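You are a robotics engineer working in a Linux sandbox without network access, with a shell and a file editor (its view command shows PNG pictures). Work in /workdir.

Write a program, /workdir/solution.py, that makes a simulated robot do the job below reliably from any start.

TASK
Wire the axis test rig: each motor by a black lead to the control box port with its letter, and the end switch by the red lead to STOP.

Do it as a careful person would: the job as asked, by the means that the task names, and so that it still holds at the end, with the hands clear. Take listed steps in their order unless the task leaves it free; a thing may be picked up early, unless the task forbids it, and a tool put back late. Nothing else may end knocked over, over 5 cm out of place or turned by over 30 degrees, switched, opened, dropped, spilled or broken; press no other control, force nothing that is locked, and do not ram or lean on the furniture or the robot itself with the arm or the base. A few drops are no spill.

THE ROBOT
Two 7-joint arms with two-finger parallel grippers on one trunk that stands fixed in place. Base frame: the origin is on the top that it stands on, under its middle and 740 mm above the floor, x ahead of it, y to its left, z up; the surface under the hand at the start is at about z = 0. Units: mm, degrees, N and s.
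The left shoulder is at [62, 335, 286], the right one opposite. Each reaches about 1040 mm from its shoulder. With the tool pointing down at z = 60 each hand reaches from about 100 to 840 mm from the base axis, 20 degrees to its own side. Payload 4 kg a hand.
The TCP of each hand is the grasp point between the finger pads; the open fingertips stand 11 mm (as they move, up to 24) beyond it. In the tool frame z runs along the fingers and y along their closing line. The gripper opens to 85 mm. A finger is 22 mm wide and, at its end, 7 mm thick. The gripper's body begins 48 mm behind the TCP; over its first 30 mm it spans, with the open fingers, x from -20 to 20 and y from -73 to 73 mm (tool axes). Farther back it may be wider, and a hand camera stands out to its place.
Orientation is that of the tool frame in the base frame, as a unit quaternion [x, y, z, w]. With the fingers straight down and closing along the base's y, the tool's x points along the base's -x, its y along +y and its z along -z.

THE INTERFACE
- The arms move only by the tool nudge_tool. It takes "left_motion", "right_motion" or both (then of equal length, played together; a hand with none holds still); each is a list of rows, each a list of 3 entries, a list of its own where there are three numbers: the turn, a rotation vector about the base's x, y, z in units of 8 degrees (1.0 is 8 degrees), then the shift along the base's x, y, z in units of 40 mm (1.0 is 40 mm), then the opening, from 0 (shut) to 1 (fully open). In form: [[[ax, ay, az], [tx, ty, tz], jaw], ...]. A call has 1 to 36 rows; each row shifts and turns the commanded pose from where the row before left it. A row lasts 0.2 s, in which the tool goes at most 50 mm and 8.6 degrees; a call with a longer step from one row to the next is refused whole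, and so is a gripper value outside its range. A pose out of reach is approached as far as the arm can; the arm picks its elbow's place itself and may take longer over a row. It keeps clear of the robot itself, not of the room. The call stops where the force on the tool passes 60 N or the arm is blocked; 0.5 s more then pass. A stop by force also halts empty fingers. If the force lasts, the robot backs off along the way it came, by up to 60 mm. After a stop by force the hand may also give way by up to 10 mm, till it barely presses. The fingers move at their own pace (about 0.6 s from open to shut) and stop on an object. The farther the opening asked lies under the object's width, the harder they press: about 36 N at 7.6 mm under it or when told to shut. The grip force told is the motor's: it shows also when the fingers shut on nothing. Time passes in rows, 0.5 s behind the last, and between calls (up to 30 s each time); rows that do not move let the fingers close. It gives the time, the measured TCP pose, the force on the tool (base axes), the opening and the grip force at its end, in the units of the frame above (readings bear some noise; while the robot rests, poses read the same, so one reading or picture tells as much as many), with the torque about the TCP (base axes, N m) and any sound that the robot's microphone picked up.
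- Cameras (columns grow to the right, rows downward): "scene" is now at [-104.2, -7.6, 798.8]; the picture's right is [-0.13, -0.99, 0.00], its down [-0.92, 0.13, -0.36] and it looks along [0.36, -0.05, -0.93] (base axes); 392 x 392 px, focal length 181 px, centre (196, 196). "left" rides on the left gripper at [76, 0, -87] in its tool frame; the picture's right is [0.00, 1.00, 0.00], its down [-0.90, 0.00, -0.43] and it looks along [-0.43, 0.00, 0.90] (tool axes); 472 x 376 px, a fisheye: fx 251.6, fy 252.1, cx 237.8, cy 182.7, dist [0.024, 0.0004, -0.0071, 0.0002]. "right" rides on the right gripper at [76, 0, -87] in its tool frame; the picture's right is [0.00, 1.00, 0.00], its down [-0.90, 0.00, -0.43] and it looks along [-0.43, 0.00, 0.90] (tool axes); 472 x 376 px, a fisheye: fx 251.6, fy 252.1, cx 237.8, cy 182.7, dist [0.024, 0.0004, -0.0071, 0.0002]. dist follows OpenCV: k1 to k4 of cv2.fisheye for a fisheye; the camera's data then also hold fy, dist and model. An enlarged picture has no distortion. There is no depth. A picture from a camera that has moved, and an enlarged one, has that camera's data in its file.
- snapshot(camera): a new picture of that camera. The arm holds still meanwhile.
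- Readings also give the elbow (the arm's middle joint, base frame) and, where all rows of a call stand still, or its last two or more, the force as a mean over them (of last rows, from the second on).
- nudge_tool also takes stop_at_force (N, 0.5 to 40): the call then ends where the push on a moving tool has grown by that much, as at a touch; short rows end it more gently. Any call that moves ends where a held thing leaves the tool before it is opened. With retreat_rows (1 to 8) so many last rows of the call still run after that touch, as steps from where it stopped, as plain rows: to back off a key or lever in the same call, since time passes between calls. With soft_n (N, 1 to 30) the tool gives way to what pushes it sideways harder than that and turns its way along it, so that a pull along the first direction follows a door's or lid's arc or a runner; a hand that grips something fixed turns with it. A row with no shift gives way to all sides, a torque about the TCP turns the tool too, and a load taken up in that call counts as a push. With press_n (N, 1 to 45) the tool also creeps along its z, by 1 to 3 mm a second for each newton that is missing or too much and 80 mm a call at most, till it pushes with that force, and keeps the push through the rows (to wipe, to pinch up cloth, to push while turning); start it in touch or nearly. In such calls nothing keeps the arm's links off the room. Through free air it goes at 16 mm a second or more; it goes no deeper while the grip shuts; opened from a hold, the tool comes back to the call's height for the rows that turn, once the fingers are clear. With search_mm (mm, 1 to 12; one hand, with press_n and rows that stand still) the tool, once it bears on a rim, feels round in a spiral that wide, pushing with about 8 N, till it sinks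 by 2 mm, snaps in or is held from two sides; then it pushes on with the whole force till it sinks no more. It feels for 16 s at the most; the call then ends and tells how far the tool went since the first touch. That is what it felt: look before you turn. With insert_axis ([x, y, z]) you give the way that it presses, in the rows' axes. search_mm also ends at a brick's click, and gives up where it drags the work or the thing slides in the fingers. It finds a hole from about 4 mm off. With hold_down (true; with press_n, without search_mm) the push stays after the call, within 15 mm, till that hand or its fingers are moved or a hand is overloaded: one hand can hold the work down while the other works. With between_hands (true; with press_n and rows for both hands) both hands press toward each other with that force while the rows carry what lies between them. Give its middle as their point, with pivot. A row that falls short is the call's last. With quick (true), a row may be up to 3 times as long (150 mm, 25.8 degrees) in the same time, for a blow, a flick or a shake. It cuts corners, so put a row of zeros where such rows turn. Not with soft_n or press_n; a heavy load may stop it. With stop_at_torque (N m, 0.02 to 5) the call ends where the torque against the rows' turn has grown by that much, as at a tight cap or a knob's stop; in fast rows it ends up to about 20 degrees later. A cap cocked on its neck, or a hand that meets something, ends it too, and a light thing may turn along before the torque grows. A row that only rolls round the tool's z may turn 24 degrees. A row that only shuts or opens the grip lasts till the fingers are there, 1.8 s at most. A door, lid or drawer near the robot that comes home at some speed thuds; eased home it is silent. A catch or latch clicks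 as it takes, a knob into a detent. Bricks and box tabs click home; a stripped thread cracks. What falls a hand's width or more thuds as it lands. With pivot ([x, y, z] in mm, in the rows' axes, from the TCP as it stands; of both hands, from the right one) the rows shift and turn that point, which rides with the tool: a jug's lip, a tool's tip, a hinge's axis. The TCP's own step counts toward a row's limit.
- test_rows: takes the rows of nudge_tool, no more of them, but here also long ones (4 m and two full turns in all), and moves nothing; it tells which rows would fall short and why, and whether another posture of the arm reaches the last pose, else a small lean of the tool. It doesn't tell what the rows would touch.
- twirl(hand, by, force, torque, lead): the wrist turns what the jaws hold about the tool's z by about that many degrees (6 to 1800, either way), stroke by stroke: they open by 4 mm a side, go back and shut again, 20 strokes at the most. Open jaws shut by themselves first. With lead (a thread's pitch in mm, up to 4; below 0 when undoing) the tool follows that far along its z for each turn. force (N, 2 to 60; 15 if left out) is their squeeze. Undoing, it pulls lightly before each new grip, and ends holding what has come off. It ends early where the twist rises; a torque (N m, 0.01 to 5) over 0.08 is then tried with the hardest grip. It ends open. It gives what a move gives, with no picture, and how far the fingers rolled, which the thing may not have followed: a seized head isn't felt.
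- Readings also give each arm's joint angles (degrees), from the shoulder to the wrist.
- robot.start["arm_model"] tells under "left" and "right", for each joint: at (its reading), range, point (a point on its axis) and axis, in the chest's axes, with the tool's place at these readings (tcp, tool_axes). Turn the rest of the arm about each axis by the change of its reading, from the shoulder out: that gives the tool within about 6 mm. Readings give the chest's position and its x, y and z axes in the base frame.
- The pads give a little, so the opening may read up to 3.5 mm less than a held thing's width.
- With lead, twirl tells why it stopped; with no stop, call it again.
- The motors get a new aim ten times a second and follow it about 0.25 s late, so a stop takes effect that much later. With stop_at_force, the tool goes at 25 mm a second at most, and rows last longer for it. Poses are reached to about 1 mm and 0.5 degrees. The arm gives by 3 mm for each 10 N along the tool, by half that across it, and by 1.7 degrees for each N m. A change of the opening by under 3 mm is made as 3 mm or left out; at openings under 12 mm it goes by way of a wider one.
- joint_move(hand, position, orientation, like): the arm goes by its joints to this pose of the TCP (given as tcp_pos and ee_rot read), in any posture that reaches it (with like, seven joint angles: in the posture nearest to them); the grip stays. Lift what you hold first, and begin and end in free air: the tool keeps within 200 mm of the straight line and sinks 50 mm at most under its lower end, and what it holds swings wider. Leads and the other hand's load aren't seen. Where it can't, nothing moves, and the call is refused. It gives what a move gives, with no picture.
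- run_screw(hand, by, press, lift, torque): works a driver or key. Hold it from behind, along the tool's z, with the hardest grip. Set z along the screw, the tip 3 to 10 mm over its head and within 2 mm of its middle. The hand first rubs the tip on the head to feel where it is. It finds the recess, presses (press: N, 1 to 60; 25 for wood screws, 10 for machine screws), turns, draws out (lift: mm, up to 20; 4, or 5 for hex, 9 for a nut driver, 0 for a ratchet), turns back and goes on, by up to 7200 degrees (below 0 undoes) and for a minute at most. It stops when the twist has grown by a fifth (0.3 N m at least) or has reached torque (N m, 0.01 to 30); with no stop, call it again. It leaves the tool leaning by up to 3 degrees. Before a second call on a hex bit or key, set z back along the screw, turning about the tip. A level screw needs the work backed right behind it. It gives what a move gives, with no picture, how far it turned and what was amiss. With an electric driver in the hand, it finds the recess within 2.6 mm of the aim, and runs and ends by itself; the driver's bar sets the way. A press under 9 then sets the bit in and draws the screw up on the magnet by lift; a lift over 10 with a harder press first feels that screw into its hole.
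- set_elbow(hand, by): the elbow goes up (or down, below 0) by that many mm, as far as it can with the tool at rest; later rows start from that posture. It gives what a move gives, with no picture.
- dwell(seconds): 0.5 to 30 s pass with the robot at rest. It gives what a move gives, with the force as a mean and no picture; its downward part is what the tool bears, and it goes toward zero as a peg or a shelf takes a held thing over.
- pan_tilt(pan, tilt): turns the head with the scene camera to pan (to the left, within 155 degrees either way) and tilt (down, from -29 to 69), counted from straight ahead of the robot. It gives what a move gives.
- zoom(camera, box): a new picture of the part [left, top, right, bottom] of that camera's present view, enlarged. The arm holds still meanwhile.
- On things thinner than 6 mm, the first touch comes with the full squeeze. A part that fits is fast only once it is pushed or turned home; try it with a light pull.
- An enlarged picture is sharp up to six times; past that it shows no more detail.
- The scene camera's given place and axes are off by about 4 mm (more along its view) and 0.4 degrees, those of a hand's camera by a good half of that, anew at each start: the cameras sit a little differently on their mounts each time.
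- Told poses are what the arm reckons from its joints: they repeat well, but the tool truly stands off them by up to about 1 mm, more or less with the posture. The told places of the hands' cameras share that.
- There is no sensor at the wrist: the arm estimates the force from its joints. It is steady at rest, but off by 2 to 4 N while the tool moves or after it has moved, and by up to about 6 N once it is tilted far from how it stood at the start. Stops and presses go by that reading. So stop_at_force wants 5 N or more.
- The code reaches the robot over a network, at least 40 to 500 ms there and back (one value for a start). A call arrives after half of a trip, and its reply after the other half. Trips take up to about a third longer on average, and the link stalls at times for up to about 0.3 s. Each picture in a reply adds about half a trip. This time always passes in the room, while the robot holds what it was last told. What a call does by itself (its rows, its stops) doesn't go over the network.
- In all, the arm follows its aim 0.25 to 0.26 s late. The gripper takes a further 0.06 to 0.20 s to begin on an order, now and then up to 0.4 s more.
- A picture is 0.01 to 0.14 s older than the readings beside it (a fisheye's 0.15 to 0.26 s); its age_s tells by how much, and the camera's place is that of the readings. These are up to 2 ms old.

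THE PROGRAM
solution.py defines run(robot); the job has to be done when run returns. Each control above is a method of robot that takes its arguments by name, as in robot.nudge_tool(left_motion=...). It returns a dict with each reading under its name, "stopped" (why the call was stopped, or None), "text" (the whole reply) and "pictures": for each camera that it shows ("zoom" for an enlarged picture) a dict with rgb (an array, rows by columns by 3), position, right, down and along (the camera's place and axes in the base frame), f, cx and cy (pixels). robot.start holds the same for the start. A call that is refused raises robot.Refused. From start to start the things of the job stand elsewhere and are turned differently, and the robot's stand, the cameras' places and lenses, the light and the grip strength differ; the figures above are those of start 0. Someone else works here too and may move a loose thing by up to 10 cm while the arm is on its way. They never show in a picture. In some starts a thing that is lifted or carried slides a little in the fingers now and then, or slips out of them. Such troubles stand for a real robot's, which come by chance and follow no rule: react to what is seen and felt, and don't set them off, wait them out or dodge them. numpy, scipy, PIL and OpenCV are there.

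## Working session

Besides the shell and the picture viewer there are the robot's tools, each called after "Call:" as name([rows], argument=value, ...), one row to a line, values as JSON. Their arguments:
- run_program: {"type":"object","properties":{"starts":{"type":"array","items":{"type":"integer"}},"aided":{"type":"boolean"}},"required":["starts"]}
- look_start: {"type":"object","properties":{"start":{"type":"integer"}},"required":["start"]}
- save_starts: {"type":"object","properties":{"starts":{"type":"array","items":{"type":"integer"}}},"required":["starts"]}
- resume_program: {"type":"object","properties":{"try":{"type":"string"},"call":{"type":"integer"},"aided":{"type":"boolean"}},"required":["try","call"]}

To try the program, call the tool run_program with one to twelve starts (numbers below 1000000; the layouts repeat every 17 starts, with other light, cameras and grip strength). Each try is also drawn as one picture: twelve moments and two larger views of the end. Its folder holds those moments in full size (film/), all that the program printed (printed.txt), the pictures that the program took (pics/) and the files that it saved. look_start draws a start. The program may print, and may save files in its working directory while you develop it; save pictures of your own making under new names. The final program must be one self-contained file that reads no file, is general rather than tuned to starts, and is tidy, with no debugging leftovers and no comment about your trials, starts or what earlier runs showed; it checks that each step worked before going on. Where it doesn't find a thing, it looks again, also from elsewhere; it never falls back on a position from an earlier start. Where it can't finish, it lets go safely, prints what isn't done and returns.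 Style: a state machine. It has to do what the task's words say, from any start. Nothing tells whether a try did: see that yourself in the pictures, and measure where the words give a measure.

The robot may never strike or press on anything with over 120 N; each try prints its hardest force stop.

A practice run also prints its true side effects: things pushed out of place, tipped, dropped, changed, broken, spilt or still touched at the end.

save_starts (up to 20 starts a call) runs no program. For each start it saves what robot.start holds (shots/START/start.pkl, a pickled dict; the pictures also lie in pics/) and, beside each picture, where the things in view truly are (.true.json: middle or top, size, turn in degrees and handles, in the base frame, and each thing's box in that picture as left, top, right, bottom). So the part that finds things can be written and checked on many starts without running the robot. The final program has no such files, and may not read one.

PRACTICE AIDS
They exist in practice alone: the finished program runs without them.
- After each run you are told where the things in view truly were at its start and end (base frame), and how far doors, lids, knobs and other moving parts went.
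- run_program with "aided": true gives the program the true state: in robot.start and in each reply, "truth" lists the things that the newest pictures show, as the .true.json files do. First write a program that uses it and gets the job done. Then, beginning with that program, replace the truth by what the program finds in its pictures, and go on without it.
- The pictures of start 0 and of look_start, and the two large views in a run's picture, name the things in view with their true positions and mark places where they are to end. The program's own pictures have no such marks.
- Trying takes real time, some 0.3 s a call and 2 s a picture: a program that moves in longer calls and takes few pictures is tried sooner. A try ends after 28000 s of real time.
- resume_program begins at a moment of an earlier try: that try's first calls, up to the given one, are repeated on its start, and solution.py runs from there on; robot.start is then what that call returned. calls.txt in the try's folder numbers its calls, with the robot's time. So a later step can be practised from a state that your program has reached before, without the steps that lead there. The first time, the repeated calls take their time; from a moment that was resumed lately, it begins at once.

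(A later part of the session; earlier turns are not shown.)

```bash
cd /workdir; cat src/70_job.py
```

```text
# ---------------------------------------------------------------- the job

MOST_SETBACKS = 24
MOST_ROUNDS = 13  # how often the work on one plug may be begun
MOST_MISSES = 5  # pushes at a socket, before the plug is laid down and taken anew
PUSHES = (18, 25, 32, 39, 45)  # N, tried in turn until a plug snaps home
GIVE = 0.15  # mm that the arm yields to each newton across the tool; along it, twice that
ON_RIM = 6.7  # a lightly pressed plug that stands higher than this has not found its slot
# How far a plug may have shifted and turned in the fingers since it was last seen.
UNMOVED, NUDGED, SLID = (0.3, 0.3, 0.3, 0.5, 0.5, 0.5), (2.5, 1.5, 2.5, 3, 8, 3), (8, 2, 8, 4, 40, 8)


class Job:
    """The state machine: each state is a method that returns the next one."""

    def __init__(self, robot):
        self.robot = robot
        self.mover = Mover(robot)
        self.eyes = Eyes(robot, self.mover)
        self.rig = self.table = self.planner = None
        self.pairs = []  # ports with the sockets that they are to be wired to
        self.pair = ()  # the two in work
        self.target = self.anchor = None  # the socket to fill, and where the lead's other end is seated
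        self.loose = []  # the plugs of the target's colour that lie about
        self.strangers = []  # those that lay there before the lead in work was laid out
        self.landing = None  # where that lead's free plug was laid
        self.hang = HANG  # how far that plug hung below the other
        self.searched = False
        self.pick = self.grip = self.pulled = self.posture = self.way = self.seat = None
        self.phantoms = []  # what looked like a plug from afar but not from near
        self.shunned = []  # places where picking went wrong, and with which hand
        self.setbacks = self.stuck = 0
        self.rounds = self.failures = self.doubts = self.misses = self.sweeps = self.pulls = 0  # with the plug in work
        self.crumpled = CRUMPLED  # lowered with each try at straightening its lead
        self.chance = np.random.default_rng(0)

    def run(self):
        state = self.find_rig
        while state and self.setbacks <= MOST_SETBACKS and self.rounds <= MOST_ROUNDS:
            dbg("STATE", state.__name__)
            try:
                state = state()
            except (Setback, self.robot.Refused) as why:
                print(f"{state.__name__}: {why}")
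                self.setbacks += 1
                self.failures += 1
                state = self.recover
        if state:
            self.give_up()
        undone = sum(not socket.filled for pair in self.pairs for socket in pair)
        print("All leads are wired." if self.pairs and not undone else
              f"Not done: {undone} plugs are not in their sockets." if self.pairs else
              "Not done: the rig and its letters could not be made out.")

    # -- looking

    def from_head(self):
        return [self.eyes.take("scene", tile, 240) for tile in TILES]

    def overview(self):
        for hand in HANDS:
            self.mover.park(hand)
        return self.from_head()

    def look_from(self, hand, target, radius, distance, yaw, lean):
        """A hand's picture of a place, from as near to that direction as the arm can get; or None."""
        changes = np.array(list(itertools.product((0, 50), (0, -25, 25), (0, -15, 15), (0, -15, 15))))
        poses = np.array([view_pose(target, *(change + [distance, yaw, lean, 0])) for change in changes])
        try:
            self.mover.go_to_one(hand, poses[:, None], -np.abs(changes) @ (1 / np.array([200, 100, 50, 60])))
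        except Setback:
            return None
        return self.eyes.take(hand, target, radius)

    def closer_overview(self):
        """Pictures of the table by the hands, which see behind what hides things from the head."""
        pictures = []
        for hand, spots in (("left", TILES[1:3] + TILES[5:]), ("right", TILES[:1] + TILES[3:5])):
            for spot in spots:
                spot = spot * [1, 0.7, 1] + [60, 0, 0]
                pictures.append(self.look_from(hand, spot, 260, 400, 50 * self.setbacks, 15))
            self.mover.park(hand)
        return [picture for picture in pictures if picture]

    def all_round(self, middle, distance, radius=150):
        """Pictures of a place by the head and by both hands."""
        pictures = [self.eyes.take("scene", middle, radius + 20)]
        for hand in HANDS:
            for yaw, lean in ((90, 20), (0, -5), (270, 20), (180, 0)):
                pictures.append(self.look_from(hand, middle, radius, distance, yaw + 10 * self.setbacks, lean))
            self.mover.park(hand)
        return [picture for picture in pictures if picture]

    def find_rig(self):
        """Finds the rig, measures its sockets from all round and reads the letters."""
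        for look in (self.overview, self.closer_overview):
            T, red_port = find_box(look())
            if T is not None:
                break
        else:
            raise Setback("the control box is not to be seen")
        rig = Rig(T, red_port)
        self.mover.things = [rig.body]
        pictures = self.all_round(apply(T, (0, 0, 55)), 330 if self.rig else 230)
        if self.rig:
            self.rig.pose = T
            self.rig.calibrate(pictures, {}, 12)
            return self.look_over
        if not (rig.calibrate(pictures, self.eyes.fixes, 18) and rig.find_parts(pictures)
                and rig.calibrate(pictures, self.eyes.fixes, 4)):
            raise Setback("the rig's sockets are not all to be seen")
        self.pairs = rig.pairs(pictures)
        if not self.pairs:
            raise Setback("the letters are not legible")
        self.rig = rig
        dbg("RIG", rig.pose[:3, 3], [(a.spot, b.spot) for a, b in self.pairs], self.eyes.fixes)
        return self.survey

    def survey(self):
        """Makes sure that the rig stands where it stood."""
        pictures = self.overview()
        T, _ = find_box(pictures)
        dbg("BOX", T is not None and ((T - self.rig.pose)[:2, 3], turn_between(T, self.rig.pose)[2]))
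        show([self.eyes.take("scene", apply(self.rig.pose, (0, 60, 50)), 230)])
        if T is not None and not self.rig.stands_at(T):
            return self.find_rig
        return self.look_over(pictures)

    def look_over(self, pictures=None):
        """Looks over the table and chooses the next socket."""
        pictures = pictures or self.overview()
        self.mover.things, self.stuck = [self.rig.body], 0
        self.table = Table(pictures, self.rig, self.mover)
        open_pairs = [pair for pair in self.pairs if not all(socket.filled for socket in pair)]
        if self.mover.pops or not open_pairs:
            return self.inspect
        if sum(socket.filled for socket in self.pair) != 1:
            self.pair = max(open_pairs, key=lambda pair: any(socket.filled for socket in pair))
            self.landing = self.rig.at(min(self.pair, key=lambda socket: socket.filled))[:3, 3]
        self.target, other = sorted(self.pair, key=lambda socket: socket.filled)
        self.rounds += 1
        socket = self.rig.at(self.target)
        if other.filled:
            reach = max(min(TETHER, self.hang + 45) - 8 * self.failures, norm(self.target.spot - other.spot) + 20, 190)
            self.anchor, drops = Anchor(apply(self.rig.at(other), (BODY + BOOT + 10) * UP), reach), [(0, None)]
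        else:
            self.anchor, drops = None, self.table.drops(socket, HANG)
        self.planner = Planner(self.mover, socket, self.anchor, drops)
        self.loose, self.searched = self.table.plugs(self.target.colour), False
        dbg("TARGET", self.target.spot, drops)
        return self.choose

    def search(self):
        """Looks for the plugs again, from close by."""
        pictures = self.closer_overview() if self.anchor is None else self.all_round(self.anchor.point, 330, 250)
        self.loose = Table(pictures, self.rig, self.mover).plugs(self.target.colour)
        self.searched = True
        return self.choose

    def inspect(self):
        """Looks whether every plug is still in its socket."""
        pictures = self.all_round(apply(self.rig.pose, (0, 0, 55)), 330)
        show(pictures)
        emptied, self.mover.pops = self.rig.emptied(pictures, self.mover.pops), 0
        for socket in emptied:
            socket.filled = False
        if emptied:
            raise Setback("a plug has come out of its socket")
        return None if all(socket.filled for pair in self.pairs for socket in pair) else self.look_over

    # -- picking

    def candidates(self):
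        """The loose plugs that would do for the target."""
        dbg("PLUGS", [(p.middle[:2].round().tolist(), round(float(p.score), 2)) for p in self.loose])
        plugs = [plug for plug in self.loose if plug.score > 0.8 or not any(map(plug.lies_like, self.phantoms))]
        if self.anchor is None:
            count = sum(socket.colour == self.target.colour and not socket.filled
                        for pair in self.pairs for socket in pair)
            return plugs[:count + 1]
        new = [plug for plug in plugs if norm(plug.middle - self.anchor.point) < 330
               and norm(plug.middle - self.landing) < 200 and not any(map(plug.lies_like, self.strangers))]
        return sorted(new, key=lambda plug: norm(plug.middle - self.landing) - 200 * plug.score)[:1]

    def tries(self, plug, hands=HANDS):
        """How often picking has gone wrong where this plug lies."""
        return sum(norm(plug.middle - place) < 20 and hand in hands for place, hand in self.shunned)

    def plan_pick(self, hand, plug, by_front, tries):
        """After several failures the plug is first laid elsewhere."""
        return None if by_front and tries % 5 > 2 else self.planner.pick(hand, plug, by_front, tries)

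    def choose(self):
        """Chooses a plug, a hand and a grasp; a plug that shows less clearly has to wait."""
        plugs = self.candidates()
        for clear, by_front in itertools.product((True, False), repeat=2):
            picks = [self.plan_pick(hand, set_down(plug, plug.middle + UP), by_front, self.tries(plug))
                     for plug in plugs if (plug.score - 0.04 * self.tries(plug) > 0.7) == clear for hand in HANDS]
            picks = [pick for pick in picks if pick]
            if picks:
                self.pick = max(picks, key=lambda pick: (
                    pick.worth + 4 * pick.plug.score - self.table.crowding(pick.plug)
                    - self.tries(pick.plug) - self.tries(pick.plug, [pick.hand]) / 2))
                dbg("PICK", self.pick.hand, self.pick.plug.middle, self.pick.worth, by_front)
                return self.measure
        if not self.searched:
            return self.search
        self.rounds += 2
        raise Setback(f"no {self.target.colour} plug is to be had")

    def measure(self):
        """Looks at the chosen plug from two sides and plans the grasp anew."""
        mover, hand, plug = self.mover, self.pick.hand, self.pick.plug
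        tries = self.tries(plug)
        self.shunned.append((plug.middle, hand))
        over = pick_path(self.pick.grasp, self.anchor)[0]
        mover.reach(hand, over, self.pick.posture)
        pictures = [self.eyes.take(hand, plug.middle, 60)]
        shifts = np.array([100 * heading(a) + rise * UP for a in range(0, 360, 30) for rise in (20, 60)])
        sides = np.array([blend(over, moved(over, shift), 3) for shift in shifts])
        _, ease = mover.try_out(hand, sides)
        sight = unit((sides[:, -1] @ CAMERA_IN_TOOL)[:, :3, 3] - plug.middle)
        worth = np.minimum(ease, 0.4) + sight[:, 2] - 2 * sight @ unit(pictures[0].eye - plug.middle)
        worth += np.abs(shifts @ over[:3, 1]) / 500 - np.maximum(shifts @ over[:3, 0], 0) / 100
        worth += 0.3 * tries * self.chance.random(len(sides))
        worth -= 2 * (box_distance(*self.rig.body, sides[:, -1, :3, 3] * [1, 1, 0]) < 20)
        mover.attempt(hand, sides[np.argmax(worth + 9 * (ease > 0))])
        pictures.append(self.eyes.take(hand, plug.middle, 60))
        mover.follow(hand, [over])
        first = spot_plug(pictures[0], plug)
        second = first and spot_plug(pictures[1], first)
        if not second:
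            show(pictures)
            self.phantoms.append(plug)
            raise Setback("the plug is not where it was seen")
        plug = measure_plug(pictures, [first, second])
        dbg("FIT lying", plug.score, plug.pose[:3].T.ravel()); show(pictures, plug)
        if plug.score < 0.55:
            raise Setback("the plug's outline is unclear")
        self.pick = (self.pick.by_front and self.plan_pick(hand, plug, True, tries)
                     or self.plan_pick(hand, plug, False, tries))
        if not self.pick:
            raise Setback("the plug lies awkwardly for this hand")
        return self.pick_up

    def pick_up(self):
        mover, hand, plug = self.mover, self.pick.hand, self.pick.plug
        path = pick_path(self.pick.grasp, self.anchor)
        mover.reach(hand, path[0], self.pick.posture)
        if not mover.in_reach(hand, route(path)):
            raise Setback("the arm can't get down to the plug")
        pictures = [self.eyes.take(hand, plug.middle, 40)]
        fresh = fit_plug(pictures, plug.colour, plug.pose, (0.5, 3, 3, 1, 1, 1), 5)
        dbg("FIT again", fresh.score, fresh.middle - plug.middle)
        if fresh.score < 0.5:
            raise Setback("the plug has been moved")
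        grasp = moved(self.pick.grasp, (fresh.middle - plug.middle) * [1, 1, 0])
        grip = lying_grip(hand, fresh, grasp)
        mover.set_jaw(hand, opening_for(fresh, grasp))
        mover.follow(hand, [grasp @ step((0, 0, -18))], 10, GUARD)
        if not mover.attempt(hand, [grasp], 5, GUARD) and norm((mover.tool(hand) - grasp)[:3, 3]) > 2.5:
            raise Setback("the fingers came down on something")
        mover.set_jaw(hand, 0)
        grip.roll = 90 * (mover.width(hand) < (WIDE[plug.colour] + THICK) / 2 + 0.3)
        if not -1.2 < mover.width(hand) - grip.width < (1.6 if self.pick.by_front else 5):
            raise Setback(f"the fingers closed to {mover.width(hand)} mm, not on the plug alone")
        self.grip = grip
        mover.follow(hand, path[2:], 25, GUARD)
        self.check_grip()
        return self.present if self.pick.by_front else self.lay_down

    def check_grip(self):
        if self.mover.width(self.grip.hand) < THICK - 2.5:
            self.grip = None
            raise Setback("the plug slipped out of the fingers")

    def lay_down(self):
        """Lays the held plug on a free part of the table."""
        mover, hand = self.mover, self.grip.hand
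        if self.stuck > 1 and mover.tool(hand)[2, 3] > HIGH - 20:
            mover.unwind(hand)
        options = self.table.lay_corners(self.grip, mover.tool(hand), self.anchor)
        corners = mover.best_way(hand, options, (4, 12, 2, 3, 1),
                                 lambda paths: cord_worth(paths, self.grip.frame, self.anchor))
< truncated lines 287-301 >
...(x, y, -40)) for x in (0, 25, -20) for y in (0, -4, 4)]
        mover.attempt(hand, [mover.freest(hand, mover.tool(hand) @ np.array(ways))], 10, GUARD)

    # -- straightening

    def size_up(self):
        """Finds out how far the lead hangs down, by watching what moves along with the hand."""
        mover, grip = self.mover, self.grip
        tool = mover.tool(grip.hand)
        shifts = [length * heading(SIDE[grip.hand] * a) for length in (130, 90) for a in (90, -90, 60, -60, 120, -120)]
        aside = mover.freest(grip.hand, [moved(tool, shift) for shift in shifts])
        behind = -60 * unit(tool[:3, 0] * [1, 1, 0])
        points = [(T @ grip.frame)[:3, 3] + behind for T in (tool, aside)]
        pictures = []
        for goal in (aside, tool):
            pictures.append(self.eyes.take("scene", np.mean(points, axis=0) - 140 * UP, 270))
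            mover.follow(grip.hand, [goal], 20, GUARD)
        self.check_grip()
        hang = measure_hang(pictures, points, grip.colour)
        dbg_hang(hang, pictures, points)
        self.hang = np.clip(hang - 15, 170, HANG) if hang else HANG
        return self.trail if (hang or 150) < self.crumpled else self.hand_over

    def trail(self):
        """Trails a crumpled lead onto the table, where the other hand can pinch it."""
        mover, grip = self.mover, self.grip
        self.crumpled -= 25
        options = self.table.trail_corners(grip, mover.tool(grip.hand), 110)
        corners = mover.best_way(grip.hand, options, (12, 2, 2, 3), lambda paths: 0)
        mover.follow(grip.hand, route(corners[:-1]), 25, GUARD)
        self.check_grip()
        self.landing, self.pulled, self.pulls = (corners[-3] @ grip.frame)[:3, 3] * [1, 1, 0], corners[-1], 0
        return self.pinch

    def pinch(self):
        """Takes hold of the trailed lead, as near to its far end as there is room."""
        mover, helper = self.mover, OTHER[self.grip.hand]
        self.pulls += 1
        for yaw in np.roll((0, 180, 90, 270), 1 - self.pulls):
            picture = self.look_from(helper, self.landing, 150, 260, yaw, 0)
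            options = self.table.pinches(picture, self.landing, self.grip) if picture else []
            if picture: show_pinches(picture, options)
            if options:
                break
        else:
            raise Setback("the trailed lead is not to be seen")
        paths = np.array([[moved(T, 70 * UP), moved(T, 35 * UP), T] for _, T in options])
        mover.set_jaw(helper, 32)
        k = mover.go_to_one(helper, paths, 3 * np.array([worth for worth, _ in options]))
        mover.follow(helper, [moved(paths[k, -1], 20 * UP)], 10, GUARD)
        mover.attempt(helper, [moved(paths[k, -1], -2 * UP)], 2.5, 5)
        mover.set_jaw(helper, 0)
        dbg("PINCH", k, options[k][0], mover.tool(helper)[:3, 3], mover.width(helper))
        return self.pull

    def pull(self):
        """Draws the cord taut. Once the whole of it has been, lifts the lead to lay it down anew."""
        mover, hand, helper = self.mover, self.grip.hand, OTHER[self.grip.hand]
        taut = 0
        if mover.width(helper) > 1.2:
            mover.attempt(hand, [self.pulled], 4, 7)
            self.landing = mover.tool(helper)[:3, 3] * [1, 1, 0]
            cord = (mover.tool(hand) @ self.grip.frame)[:3, 3] - self.landing
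            taut = norm(cord) if mover.now["stopped"] else np.inf
            dbg("PULLED", norm(cord), taut)
            show([self.eyes.take("scene", (mover.tool(hand) + mover.tool(helper))[:3, 3] / 2, 200)])
            mover.attempt(hand, [moved(mover.tool(hand), -25 * unit(cord))], 10)
        self.let_go(helper)
        self.withdraw(helper)
        self.check_grip()
        if taut < 290 and self.pulls < 4:
            return self.pinch
        mover.park(helper)
        tool = mover.tool(hand)
        lifts = [moved(tool, UP * (HIGH - tool[2, 3]) - [0, SIDE[hand] * back, 0]) for back in (100, 200, 0)]
        mover.follow(hand, [mover.freest(hand, lifts)], 25, GUARD)
        self.check_grip()
        return self.lay_down

    # -- handing over

    def present(self):
        """Holds the plug out to where the other hand can get behind it."""
        mover, giver = self.mover, self.grip.hand
        for _, _, way, self.posture in self.planner.meetings(self.grip, mover.joints(giver), mover.tool(giver)[None]):
            if mover.in_reach(giver, np.concatenate([way, way[-1:] @ RETREAT])):
                mover.follow(giver, way, 30, GUARD)
                self.check_grip()
                return self.size_up if self.anchor is None else self.hand_over
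        raise Setback("the hands can't meet")

    def see_held(self, *cameras):
        """Measures how the plug sits in the fingers, as the first camera has it.

        One camera alone tells less than two did, so then the old pose stands while it fits nearly as well."""
        self.mover.rest()
        self.check_grip()
        grip = self.grip
        tool = self.mover.tool(grip.hand)
        pictures = [self.eyes.take(camera, apply(tool @ grip.frame, (0, 0, -6)), 35) for camera in cameras]
        fits = [fit_held(pictures, grip.colour, grip.roll, tool @ grip.frame, spread)
                for spread in (UNMOVED, NUDGED, SLID)]
        scores = np.array([score for _, score in fits]) + (0, 0.02, 0)
        if len(cameras) == 1:
            scores += np.r_[0.13, -0.15 * (scores[1:] < 0.63)]
        frame, score = fits[scores.argmax()][0], scores.max()
        change = inv(tool @ grip.frame) @ frame
        dbg("FIT held", cameras, (100 * scores).round(), change[:3, 3], turn_between(np.eye(4), change)); show_held(pictures, grip, frame, score)
        if score < 0.38 + 0.12 * len(cameras) - 0.03 * min(self.doubts, 4):
            self.doubts += 1
            raise Setback("the plug is not to be made out in the fingers")
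        grip.frame = inv(tool) @ frame

    def hand_over(self):
        mover, grip = self.mover, self.grip
        giver, taker = grip.hand, OTHER[grip.hand]
        mover.set_jaw(taker, 38)
        mover.reach(taker, mover.tool(giver) @ grip.frame @ TAKEN @ BACKED, self.posture)
        self.see_held(taker, giver)
        covered = -apply(inv(grip.frame), [(-11, 0, FINGERTIP), (-11, 0, FINGERTIP - 16)])[:, 2].min()
        pitch = grip.frame[2, 2]
        dbg("COVERED", covered, pitch)
        if not (2 < covered < 11.5 and -0.6 < pitch < 0.5):
            raise Setback("the plug has slid too far in the fingers")
        tool = mover.tool(giver)
        held = tool @ grip.frame
        axis = held[:3, 2] - max(pitch - 0.17, 0) * tool[:3, 2]
        tips = apply(held, (0, 0, -covered - 2.5))
        take = pose(tips, axis, np.cross(tool[:3, 1], axis)) @ step((0, 0, -FINGERTIP))
        mover.follow(taker, [take @ BACKED, take @ step((0, 0, -15))], 20, GUARD)
        mover.follow(taker, [take], 5, GUARD)
        mover.set_jaw(taker, 0)
        if abs(mover.width(taker) - mover.width(giver)) > 1.5:
            raise Setback(f"the fingers closed to {mover.width(taker)} mm, not on the plug alone")
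        self.grip = rear_grip(taker, grip.colour, inv(take) @ held, grip.roll)
        self.let_go(giver, RETREAT)
        self.see_held(taker, giver)
        self.let_go(giver)
        mover.park(giver)
        return self.carry

    # -- plugging in

    def carry(self):
        mover, hand = self.mover, self.grip.hand
        if self.anchor is None:
            self.strangers = self.loose + Table(self.from_head(), self.rig, mover).plugs(self.grip.colour)
            self.planner.drops = self.table.drops(self.rig.at(self.target), self.hang) + [
                (worth - 0.6, drop) for worth, drop in self.planner.drops]
        for way, drop in self.planner.carries(hand, mover.tool(hand), self.grip.plug)[:10]:
            if mover.in_reach(hand, np.concatenate([way, moved(way[-1:], -HOVER * UP)])):
                self.way = way
                mover.follow(hand, way, 25, GUARD)
                if self.anchor is None:
                    self.landing = drop * [1, 1, 0]; dbg('DROP', drop)
                self.misses = self.sweeps = 0
                return self.aim_plug
        raise Setback("the arm can't take the plug to the socket")

    def aim_plug(self):
        """Lines the plug up with the slot, as the hand's own camera sees both."""
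        hand = self.grip.hand
        self.see_held(hand)
        socket = self.rig.at(self.target)
        picture = self.eyes.take(hand, socket[:3, 3], 40)
        pixel = find_slot(picture, socket, self.target.colour, 11)
        dbg("SLOTSCORE", slot_scores(picture, socket, self.target.colour, (2, 2))[0].max())
        if pixel is not None:
            ray = picture.ray(pixel)
            found = picture.eye + ray * (socket[2, 3] - picture.eye[2]) / ray[2]
            dbg("SLOT", found - socket[:3, 3])
            socket[:3, 3] = found
        else:
            show([picture])
        hover = min(hover_poses(socket, self.grip.plug), key=lambda T: norm(turn_between(T, self.mover.tool(hand))))
        self.seat = moved(hover, -HOVER * UP)
        return self.sweep if pixel is None and self.sweeps < 2 + 2 * self.misses else self.insert

    def sweep(self):
        """Wipes the plug's tip across the socket, to push aside a cord that lies on it."""
        mover, hand = self.mover, self.grip.hand
        way = 21 * self.seat[:3, :3] @ heading((0, 180, 90, 270)[self.sweeps % 4] + 45 * (self.sweeps // 4))
        self.sweeps += 1
        low = moved(self.seat, (TONGUE + 1.5) * UP)
        mover.follow(hand, [moved(low, 20 * UP - way)], 10, GUARD)
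        mover.attempt(hand, [moved(low, -way), moved(low, way)], 4, 5)
        mover.follow(hand, [moved(mover.tool(hand), 20 * UP), moved(self.seat, HOVER * UP)], 10, GUARD)
        return self.aim_plug

    def press(self, force, shift=np.zeros(3), **options):
        """Presses the held plug down, with a shift sideways; gives how high it then stands over its seat."""
        hand = self.grip.hand
        rows = [[[0, 0, 0], (shift * [1, 1, 0] / 40 / 4).tolist(), 0]] * 4 + [[[0, 0, 0], [0, 0, 0], 0]] * 6
        self.mover.send(hand, rows, press_n=force, insert_axis=[0, 0, -1], **options)
        dbg("PUSH", force, options, (inv(self.seat) @ self.mover.tool(hand))[:3, 3], "snap" in self.mover.now["text"])
        return self.mover.tool(hand)[2, 3] - self.seat[2, 3]

    def insert(self):
        """Feels the plug into the slot and presses harder and harder until it snaps home.

        Under the push the arm also gives sideways, which would cock the plug; that is steered out."""
        mover, hand = self.mover, self.grip.hand
        start = moved(self.seat, (TONGUE + 4) * UP)
        mover.follow(hand, [start], 10, GUARD)
        mover.settle(hand, start)
        mover.rest()
        idle, snaps = mover.force(hand), mover.snaps
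        dbg("START", (inv(self.seat) @ mover.tool(hand))[:3, 3], turn_between(self.seat, mover.tool(hand)))
        mover.attempt(hand, [self.seat], 5, 6)
        dbg("TOUCH", (inv(self.seat) @ mover.tool(hand))[:3, 3])
        foot = mover.tool(hand)
        height = self.press(12)
        if mover.snaps == snaps and height > ON_RIM:
            height = self.press(18, search_mm=3.5)
            foot = mover.tool(hand)
        for push in PUSHES:
            if mover.snaps > snaps or height < -3.5 or (push > 25 and height > min(ON_RIM - 2 + self.misses, ON_RIM)):
                break
            height = self.press(push, np.clip((foot - mover.tool(hand))[:3, 3] + GIVE * (mover.force(hand) - idle), -1.5, 1.5))
        for _ in range(4):
            load = (mover.force(hand) - idle)[2]
            if load > 5:
                mover.send(hand, [[[0, 0, 0], [0, 0, 2 * GIVE * load / 40], 0]])
        if mover.snaps > snaps:
            return self.release
        if not mover.attempt(hand, [moved(self.seat, HOVER * UP)], 2.5, GUARD) and abs(height) < 2.5:
            mover.attempt(hand, [moved(self.seat, height * UP)], 2.5)
            return self.release
        self.misses += 1
        if self.misses >= MOST_MISSES or height < -3.5:
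            raise Setback("the plug does not go in")
        return self.aim_plug

    def release(self):
        """Lets go of the seated plug and slips the hand sideways out of the cord's arch."""
        mover, hand = self.mover, self.grip.hand
        self.target.filled, self.grip, self.way = True, None, None
        self.shunned.clear()
        self.rounds, self.failures, self.doubts, self.crumpled = 0, 0, 0, CRUMPLED
        mover.set_jaw(hand, 28)
        aside, out = side_path(mover.tool(hand))
        away = 0 if self.anchor is None else 35 * unit((aside[:3, 3] - self.anchor.point) * [1, 1, 0])
        mover.attempt(hand, [aside, moved(out, away)], 4, 7)
        self.withdraw(hand)
        return self.survey

    def withdraw(self, hand):
        """Raises a hand; where a cord holds it back, it sinks a little and turns out of the loop."""
        mover = self.mover
        for turn, lean in ((80, 0), (0, 35), (-140, 0), (0, -35), (140, 0), (80, 0)):
            if mover.back_off(hand, 6):
                return
            dbg("SNAG", mover.force(hand))
            low = moved(mover.tool(hand), -30 * UP)
            side = 1 if self.anchor is None else -np.sign(apply(inv(low), self.anchor.point)[1])
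            mover.attempt(hand, [low], 10)
            mover.attempt(hand, [low @ step(turn=(side * lean, 0, side * turn))], 10, 7)
            mover.attempt(hand, [mover.tool(hand) @ step((40, 0, 0))], 10, 7)
        raise Setback(f"the {hand} hand is caught in a cord")

    def clear_away(self, hand):
        if self.mover.jaw[hand] < 1:
            self.let_go(hand)
        self.withdraw(hand)
        self.mover.park(hand)

    def recover(self):
        """Gets the hands free after a setback. A plug that is still held is laid down, or else let go."""
        mover = self.mover
        self.stuck += 1
        if self.grip and self.way is not None:
            mover.retrace(self.grip.hand, self.way)
        if self.grip and self.stuck > 3:
            tool = mover.tool(self.grip.hand)
            mover.attempt(self.grip.hand, [moved(tool, UP * min(0, 130 - tool[2, 3]))], 5, 6)
        if self.grip and (self.stuck > 3 or mover.width(self.grip.hand) < THICK - 2.5):
            self.grip = None
        self.way = None
        for hand in HANDS:
            if not (self.grip and self.grip.hand == hand):
                self.clear_away(hand)
        return self.lay_down if self.grip else self.survey if self.rig else self.find_rig

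    def give_up(self):
        """Lays down what is held and takes the hands away."""
        with contextlib.suppress(Setback, self.robot.Refused):
            if self.recover() == self.lay_down:
                self.lay_down()
        for hand in HANDS:
            with contextlib.suppress(Setback, self.robot.Refused):
                self.clear_away(hand)


def run(robot):
    Job(robot).run()
```

```bash
cd /workdir; sed -n 285,303p src/70_job.py; cat src/00_head.py src/10_geometry.py src/20_arm.py
```

```text
        corners = mover.best_way(hand, options, (4, 12, 2, 3, 1),
                                 lambda paths: cord_worth(paths, self.grip.frame, self.anchor))
        mover.follow(hand, corners[1:2], 5, 6)
        corners = corners[1:]
        mover.follow(hand, route(corners[:-1]), 30, GUARD)
        mover.attempt(hand, corners[-1:], 5, 7)
        self.landing = (corners[-1] @ self.grip.frame)[:3, 3]
        self.grip = None
        self.let_go(hand)
        self.withdraw(hand)
        return self.survey

    def let_go(self, hand, way=step((0, 0, -60))):
        """Opens the fingers a little and draws them back."""
        mover = self.mover
        mover.set_jaw(hand, max(mover.width(hand), 28))
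        ways = [way] + [step((x, y, -40)) for x in (0, 25, -20) for y in (0, -4, 4)]
        mover.attempt(hand, [mover.freest(hand, mover.tool(hand) @ np.array(ways))], 10, GUARD)

"""Wires the axis test rig."""
import contextlib
import itertools
from dataclasses import dataclass

import cv2
import numpy as np
from numpy.linalg import inv, norm
from scipy import ndimage, optimize, sparse
from scipy.spatial.transform import Rotation

HANDS = ("left", "right")
SIDE = {"left": 1, "right": -1}
OTHER = {"left": "right", "right": "left"}
UP = np.array([0.0, 0.0, 1.0])


# ---------------------------------------------------------------- geometry
# Poses are 4 x 4 matrices in the base frame; lengths are in mm.

def unit(v):
    v = np.asarray(v, float)
    return v / np.maximum(np.linalg.norm(v, axis=-1, keepdims=True), 1e-9)


def heading(degrees):
    """The level unit vector that points that way."""
    a = np.radians(degrees)
    return np.array([np.cos(a), np.sin(a), 0.0])


def pose(point, z, x):
    """The pose at a point, with this z axis and its x axis as near to x as can be."""
    z = unit(z)
    x = unit(np.asarray(x, float) - z * np.dot(x, z))
    T = np.eye(4)
    T[:3] = np.stack([x, np.cross(z, x), z, point], 1)
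    return T


def step(shift=(0, 0, 0), turn=(0, 0, 0)):
    """The pose that is shifted, and turned by a rotation vector in degrees."""
    T = np.eye(4)
    T[:3, :3] = Rotation.from_rotvec(np.asarray(turn, float), degrees=True).as_matrix()
    T[:3, 3] = shift
    return T


def moved(T, shift):
    """The pose T, shifted along the base's axes."""
    return step(shift) @ T


def apply(T, points):
    return np.asarray(points, float) @ np.swapaxes(T[..., :3, :3], -1, -2) + (
        T[:3, 3] if T.ndim == 2 else T[..., None, :3, 3])


def turn_between(A, B):
    """The rotation vector (degrees, base axes) that turns pose A into pose B."""
    return Rotation.from_matrix(B[..., :3, :3] @ np.swapaxes(A[..., :3, :3], -1, -2)).as_rotvec(degrees=True)


def blend(A, B, count, long_way=False):
    """Poses from A (left out) to B: a straight line, an even lean of z and an even roll about z."""
    axis = np.cross(A[:3, 2], B[:3, 2])
    lean = unit(axis) * np.arctan2(norm(axis), A[:3, 2] @ B[:3, 2])
    x = Rotation.from_rotvec(lean).apply(A[:3, 0])
    roll = np.arctan2(np.cross(x, B[:3, 0]) @ B[:3, 2], x @ B[:3, 0])
    if long_way:
        roll -= 2 * np.pi * np.sign(roll)
    s = np.arange(1, count + 1)[:, None] / count
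    T = np.tile(np.eye(4), (count, 1, 1))
    T[:, :3, :3] = (Rotation.from_rotvec(s * lean).as_matrix() @ A[:3, :3]
                    @ Rotation.from_rotvec(s * [0, 0, roll]).as_matrix())
    T[:, :3, 3] = A[:3, 3] + s * (B[:3, 3] - A[:3, 3])
    return T


def box_distance(T, half, points):
    """How far points are from the box with its middle at pose T."""
    d = np.abs((points - T[:3, 3]) @ T[:3, :3]) - half
    return norm(np.maximum(d, 0), axis=-1) + np.minimum(d.max(-1), 0)


# ---------------------------------------------------------------- the arms' model

# Balls (x, y, z, radius) that cover a hand in its tool frame, without the fingertips.
HAND_BALLS = np.array([
    [0, 0, -15, 22], [0, 38, -42, 24], [0, -38, -42, 24], [0, 0, -78, 42], [0, 0, -128, 42],
    [78, 0, -98, 25], [55, 25, -155, 28], [55, -25, -155, 28], [-42, 0, -105, 25],
    [0, 0, -190, 40], [0, 0, -250, 40]], float)
# Balls along an arm: share of the upper arm, share of the forearm, radius.
ARM_BALLS = np.array([[0, 0, 78], [.25, 0, 58], [.5, 0, 50], [.75, 0, 50], [1, 0, 58],
                      [1, .25, 47], [1, .5, 42], [1, .75, 42], [1, 1, 50]])
RADII = np.r_[ARM_BALLS[:, 2], HAND_BALLS[:, 3]]
# The head's post as boxes: middle and half size.
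POST = [((0, 0, 28), (50, 50, 28)), ((5, 0, 82), (55, 28, 26)), ((-15, 0, 450), (35, 22, 350))]


class Arm:
    """Kinematics of one arm, for many postures at a time (radians)."""

    def __init__(self, model, chest):
        self.at = np.radians(model["at"])
        self.low, self.high = np.radians(model["range"]).T
        self.points = np.array(model["point"]) + chest
        self.axes = unit(model["axis"])
        self.tool = pose(np.array(model["tcp"]) + chest, model["tool_axes"][2], model["tool_axes"][0])
        self.skew = np.array([np.cross(np.eye(3), a) for a in self.axes])
        self.column = self.points[1] * np.array([[1, 1, s] for s in (.15, .43, .72)])

    def forward(self, q):
        """Tool poses, and the joints' points and axes."""
        d = (q - self.at)[..., None, None]
        turns = np.eye(3) + np.sin(d) * self.skew + (1 - np.cos(d)) * (self.skew @ self.skew)
        R, t = np.tile(np.eye(3), (len(q), 1, 1)), np.zeros((len(q), 3))
        points, axes = np.zeros((2, len(q), 7, 3))
        for j in range(7):
            points[:, j], axes[:, j] = R @ self.points[j] + t, R @ self.axes[j]
            R = R @ turns[:, j]
            t = points[:, j] - R @ self.points[j]
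        T = np.tile(np.eye(4), (len(q), 1, 1))
        T[:, :3, :3], T[:, :3, 3] = R @ self.tool[:3, :3], R @ self.tool[:3, 3] + t
        return T, points, axes

    def solve(self, q, goals, rounds):
        """Steps postures toward tool poses, shunning the joints' ends. Gives them and how far they miss."""
        for i in range(rounds + 1):
            T, points, axes = self.forward(q)
            error = np.c_[(goals[:, :3, 3] - T[:, :3, 3]) / 300, np.radians(turn_between(T, goals))]
            miss = 300 * norm(error, axis=1)
            if i == rounds:
                return q, miss
            error *= np.minimum(1, 150 / np.maximum(miss, 1e-6))[:, None]
            J = np.concatenate([np.cross(axes, T[:, None, :3, 3] - points) / 300, axes], 2)
            push = 0.3 * (np.maximum(self.low + 0.35 - q, 0) - np.maximum(q - self.high + 0.35, 0))
            Jt = np.swapaxes(J, 1, 2)
            rest = error[..., None] - Jt @ push[..., None]
            q = q + push + (J @ np.linalg.solve(Jt @ J + 0.002 * np.eye(6), rest))[..., 0]
            q = np.clip(q, self.low, self.high)

    def seeds(self, goals):
        """Elbow-up postures to start the search from, eight for each tool pose."""
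        wrist = apply(goals, [[0, 0, -310]])[:, 0] - self.points[1]
        swing = -np.arctan2(wrist[:, 1], wrist[:, 0]) * -self.axes[0, 2]
        shapes = np.radians([[s, 40, t, 95, 0, 45, r] for s, t in ((0, 0), (35, -50), (-35, 50), (0, 180))
                             for r in (-90, 90)])
        q = np.tile(shapes, (len(goals), 1, 1))
        q[..., 0] += swing[:, None]
        return np.clip((q + np.pi) % (2 * np.pi) - np.pi, self.low, self.high)

    def balls(self, q):
        """The middles of the balls that cover the arm and its hand."""
        T, points, _ = self.forward(q)
        shoulder, elbow, wrist = (points[:, None, j] for j in (1, 3, 5))
        links = shoulder + ARM_BALLS[:, :1] * (elbow - shoulder) + ARM_BALLS[:, 1:2] * (wrist - elbow)
        return np.concatenate([links, apply(T, HAND_BALLS[:, :3])], 1)

    def slack(self, q):
        """Degrees to the nearest end of a joint."""
        return np.degrees(np.minimum(q - self.low, self.high - q).min(-1))


def oddness(q):
    """How far postures are from the plain elbow-up one, as a small cost."""
    return 0.08 * (np.abs(q[:, [0, 2]]).sum(1) + np.abs(q[:, 1] - 0.7))
```

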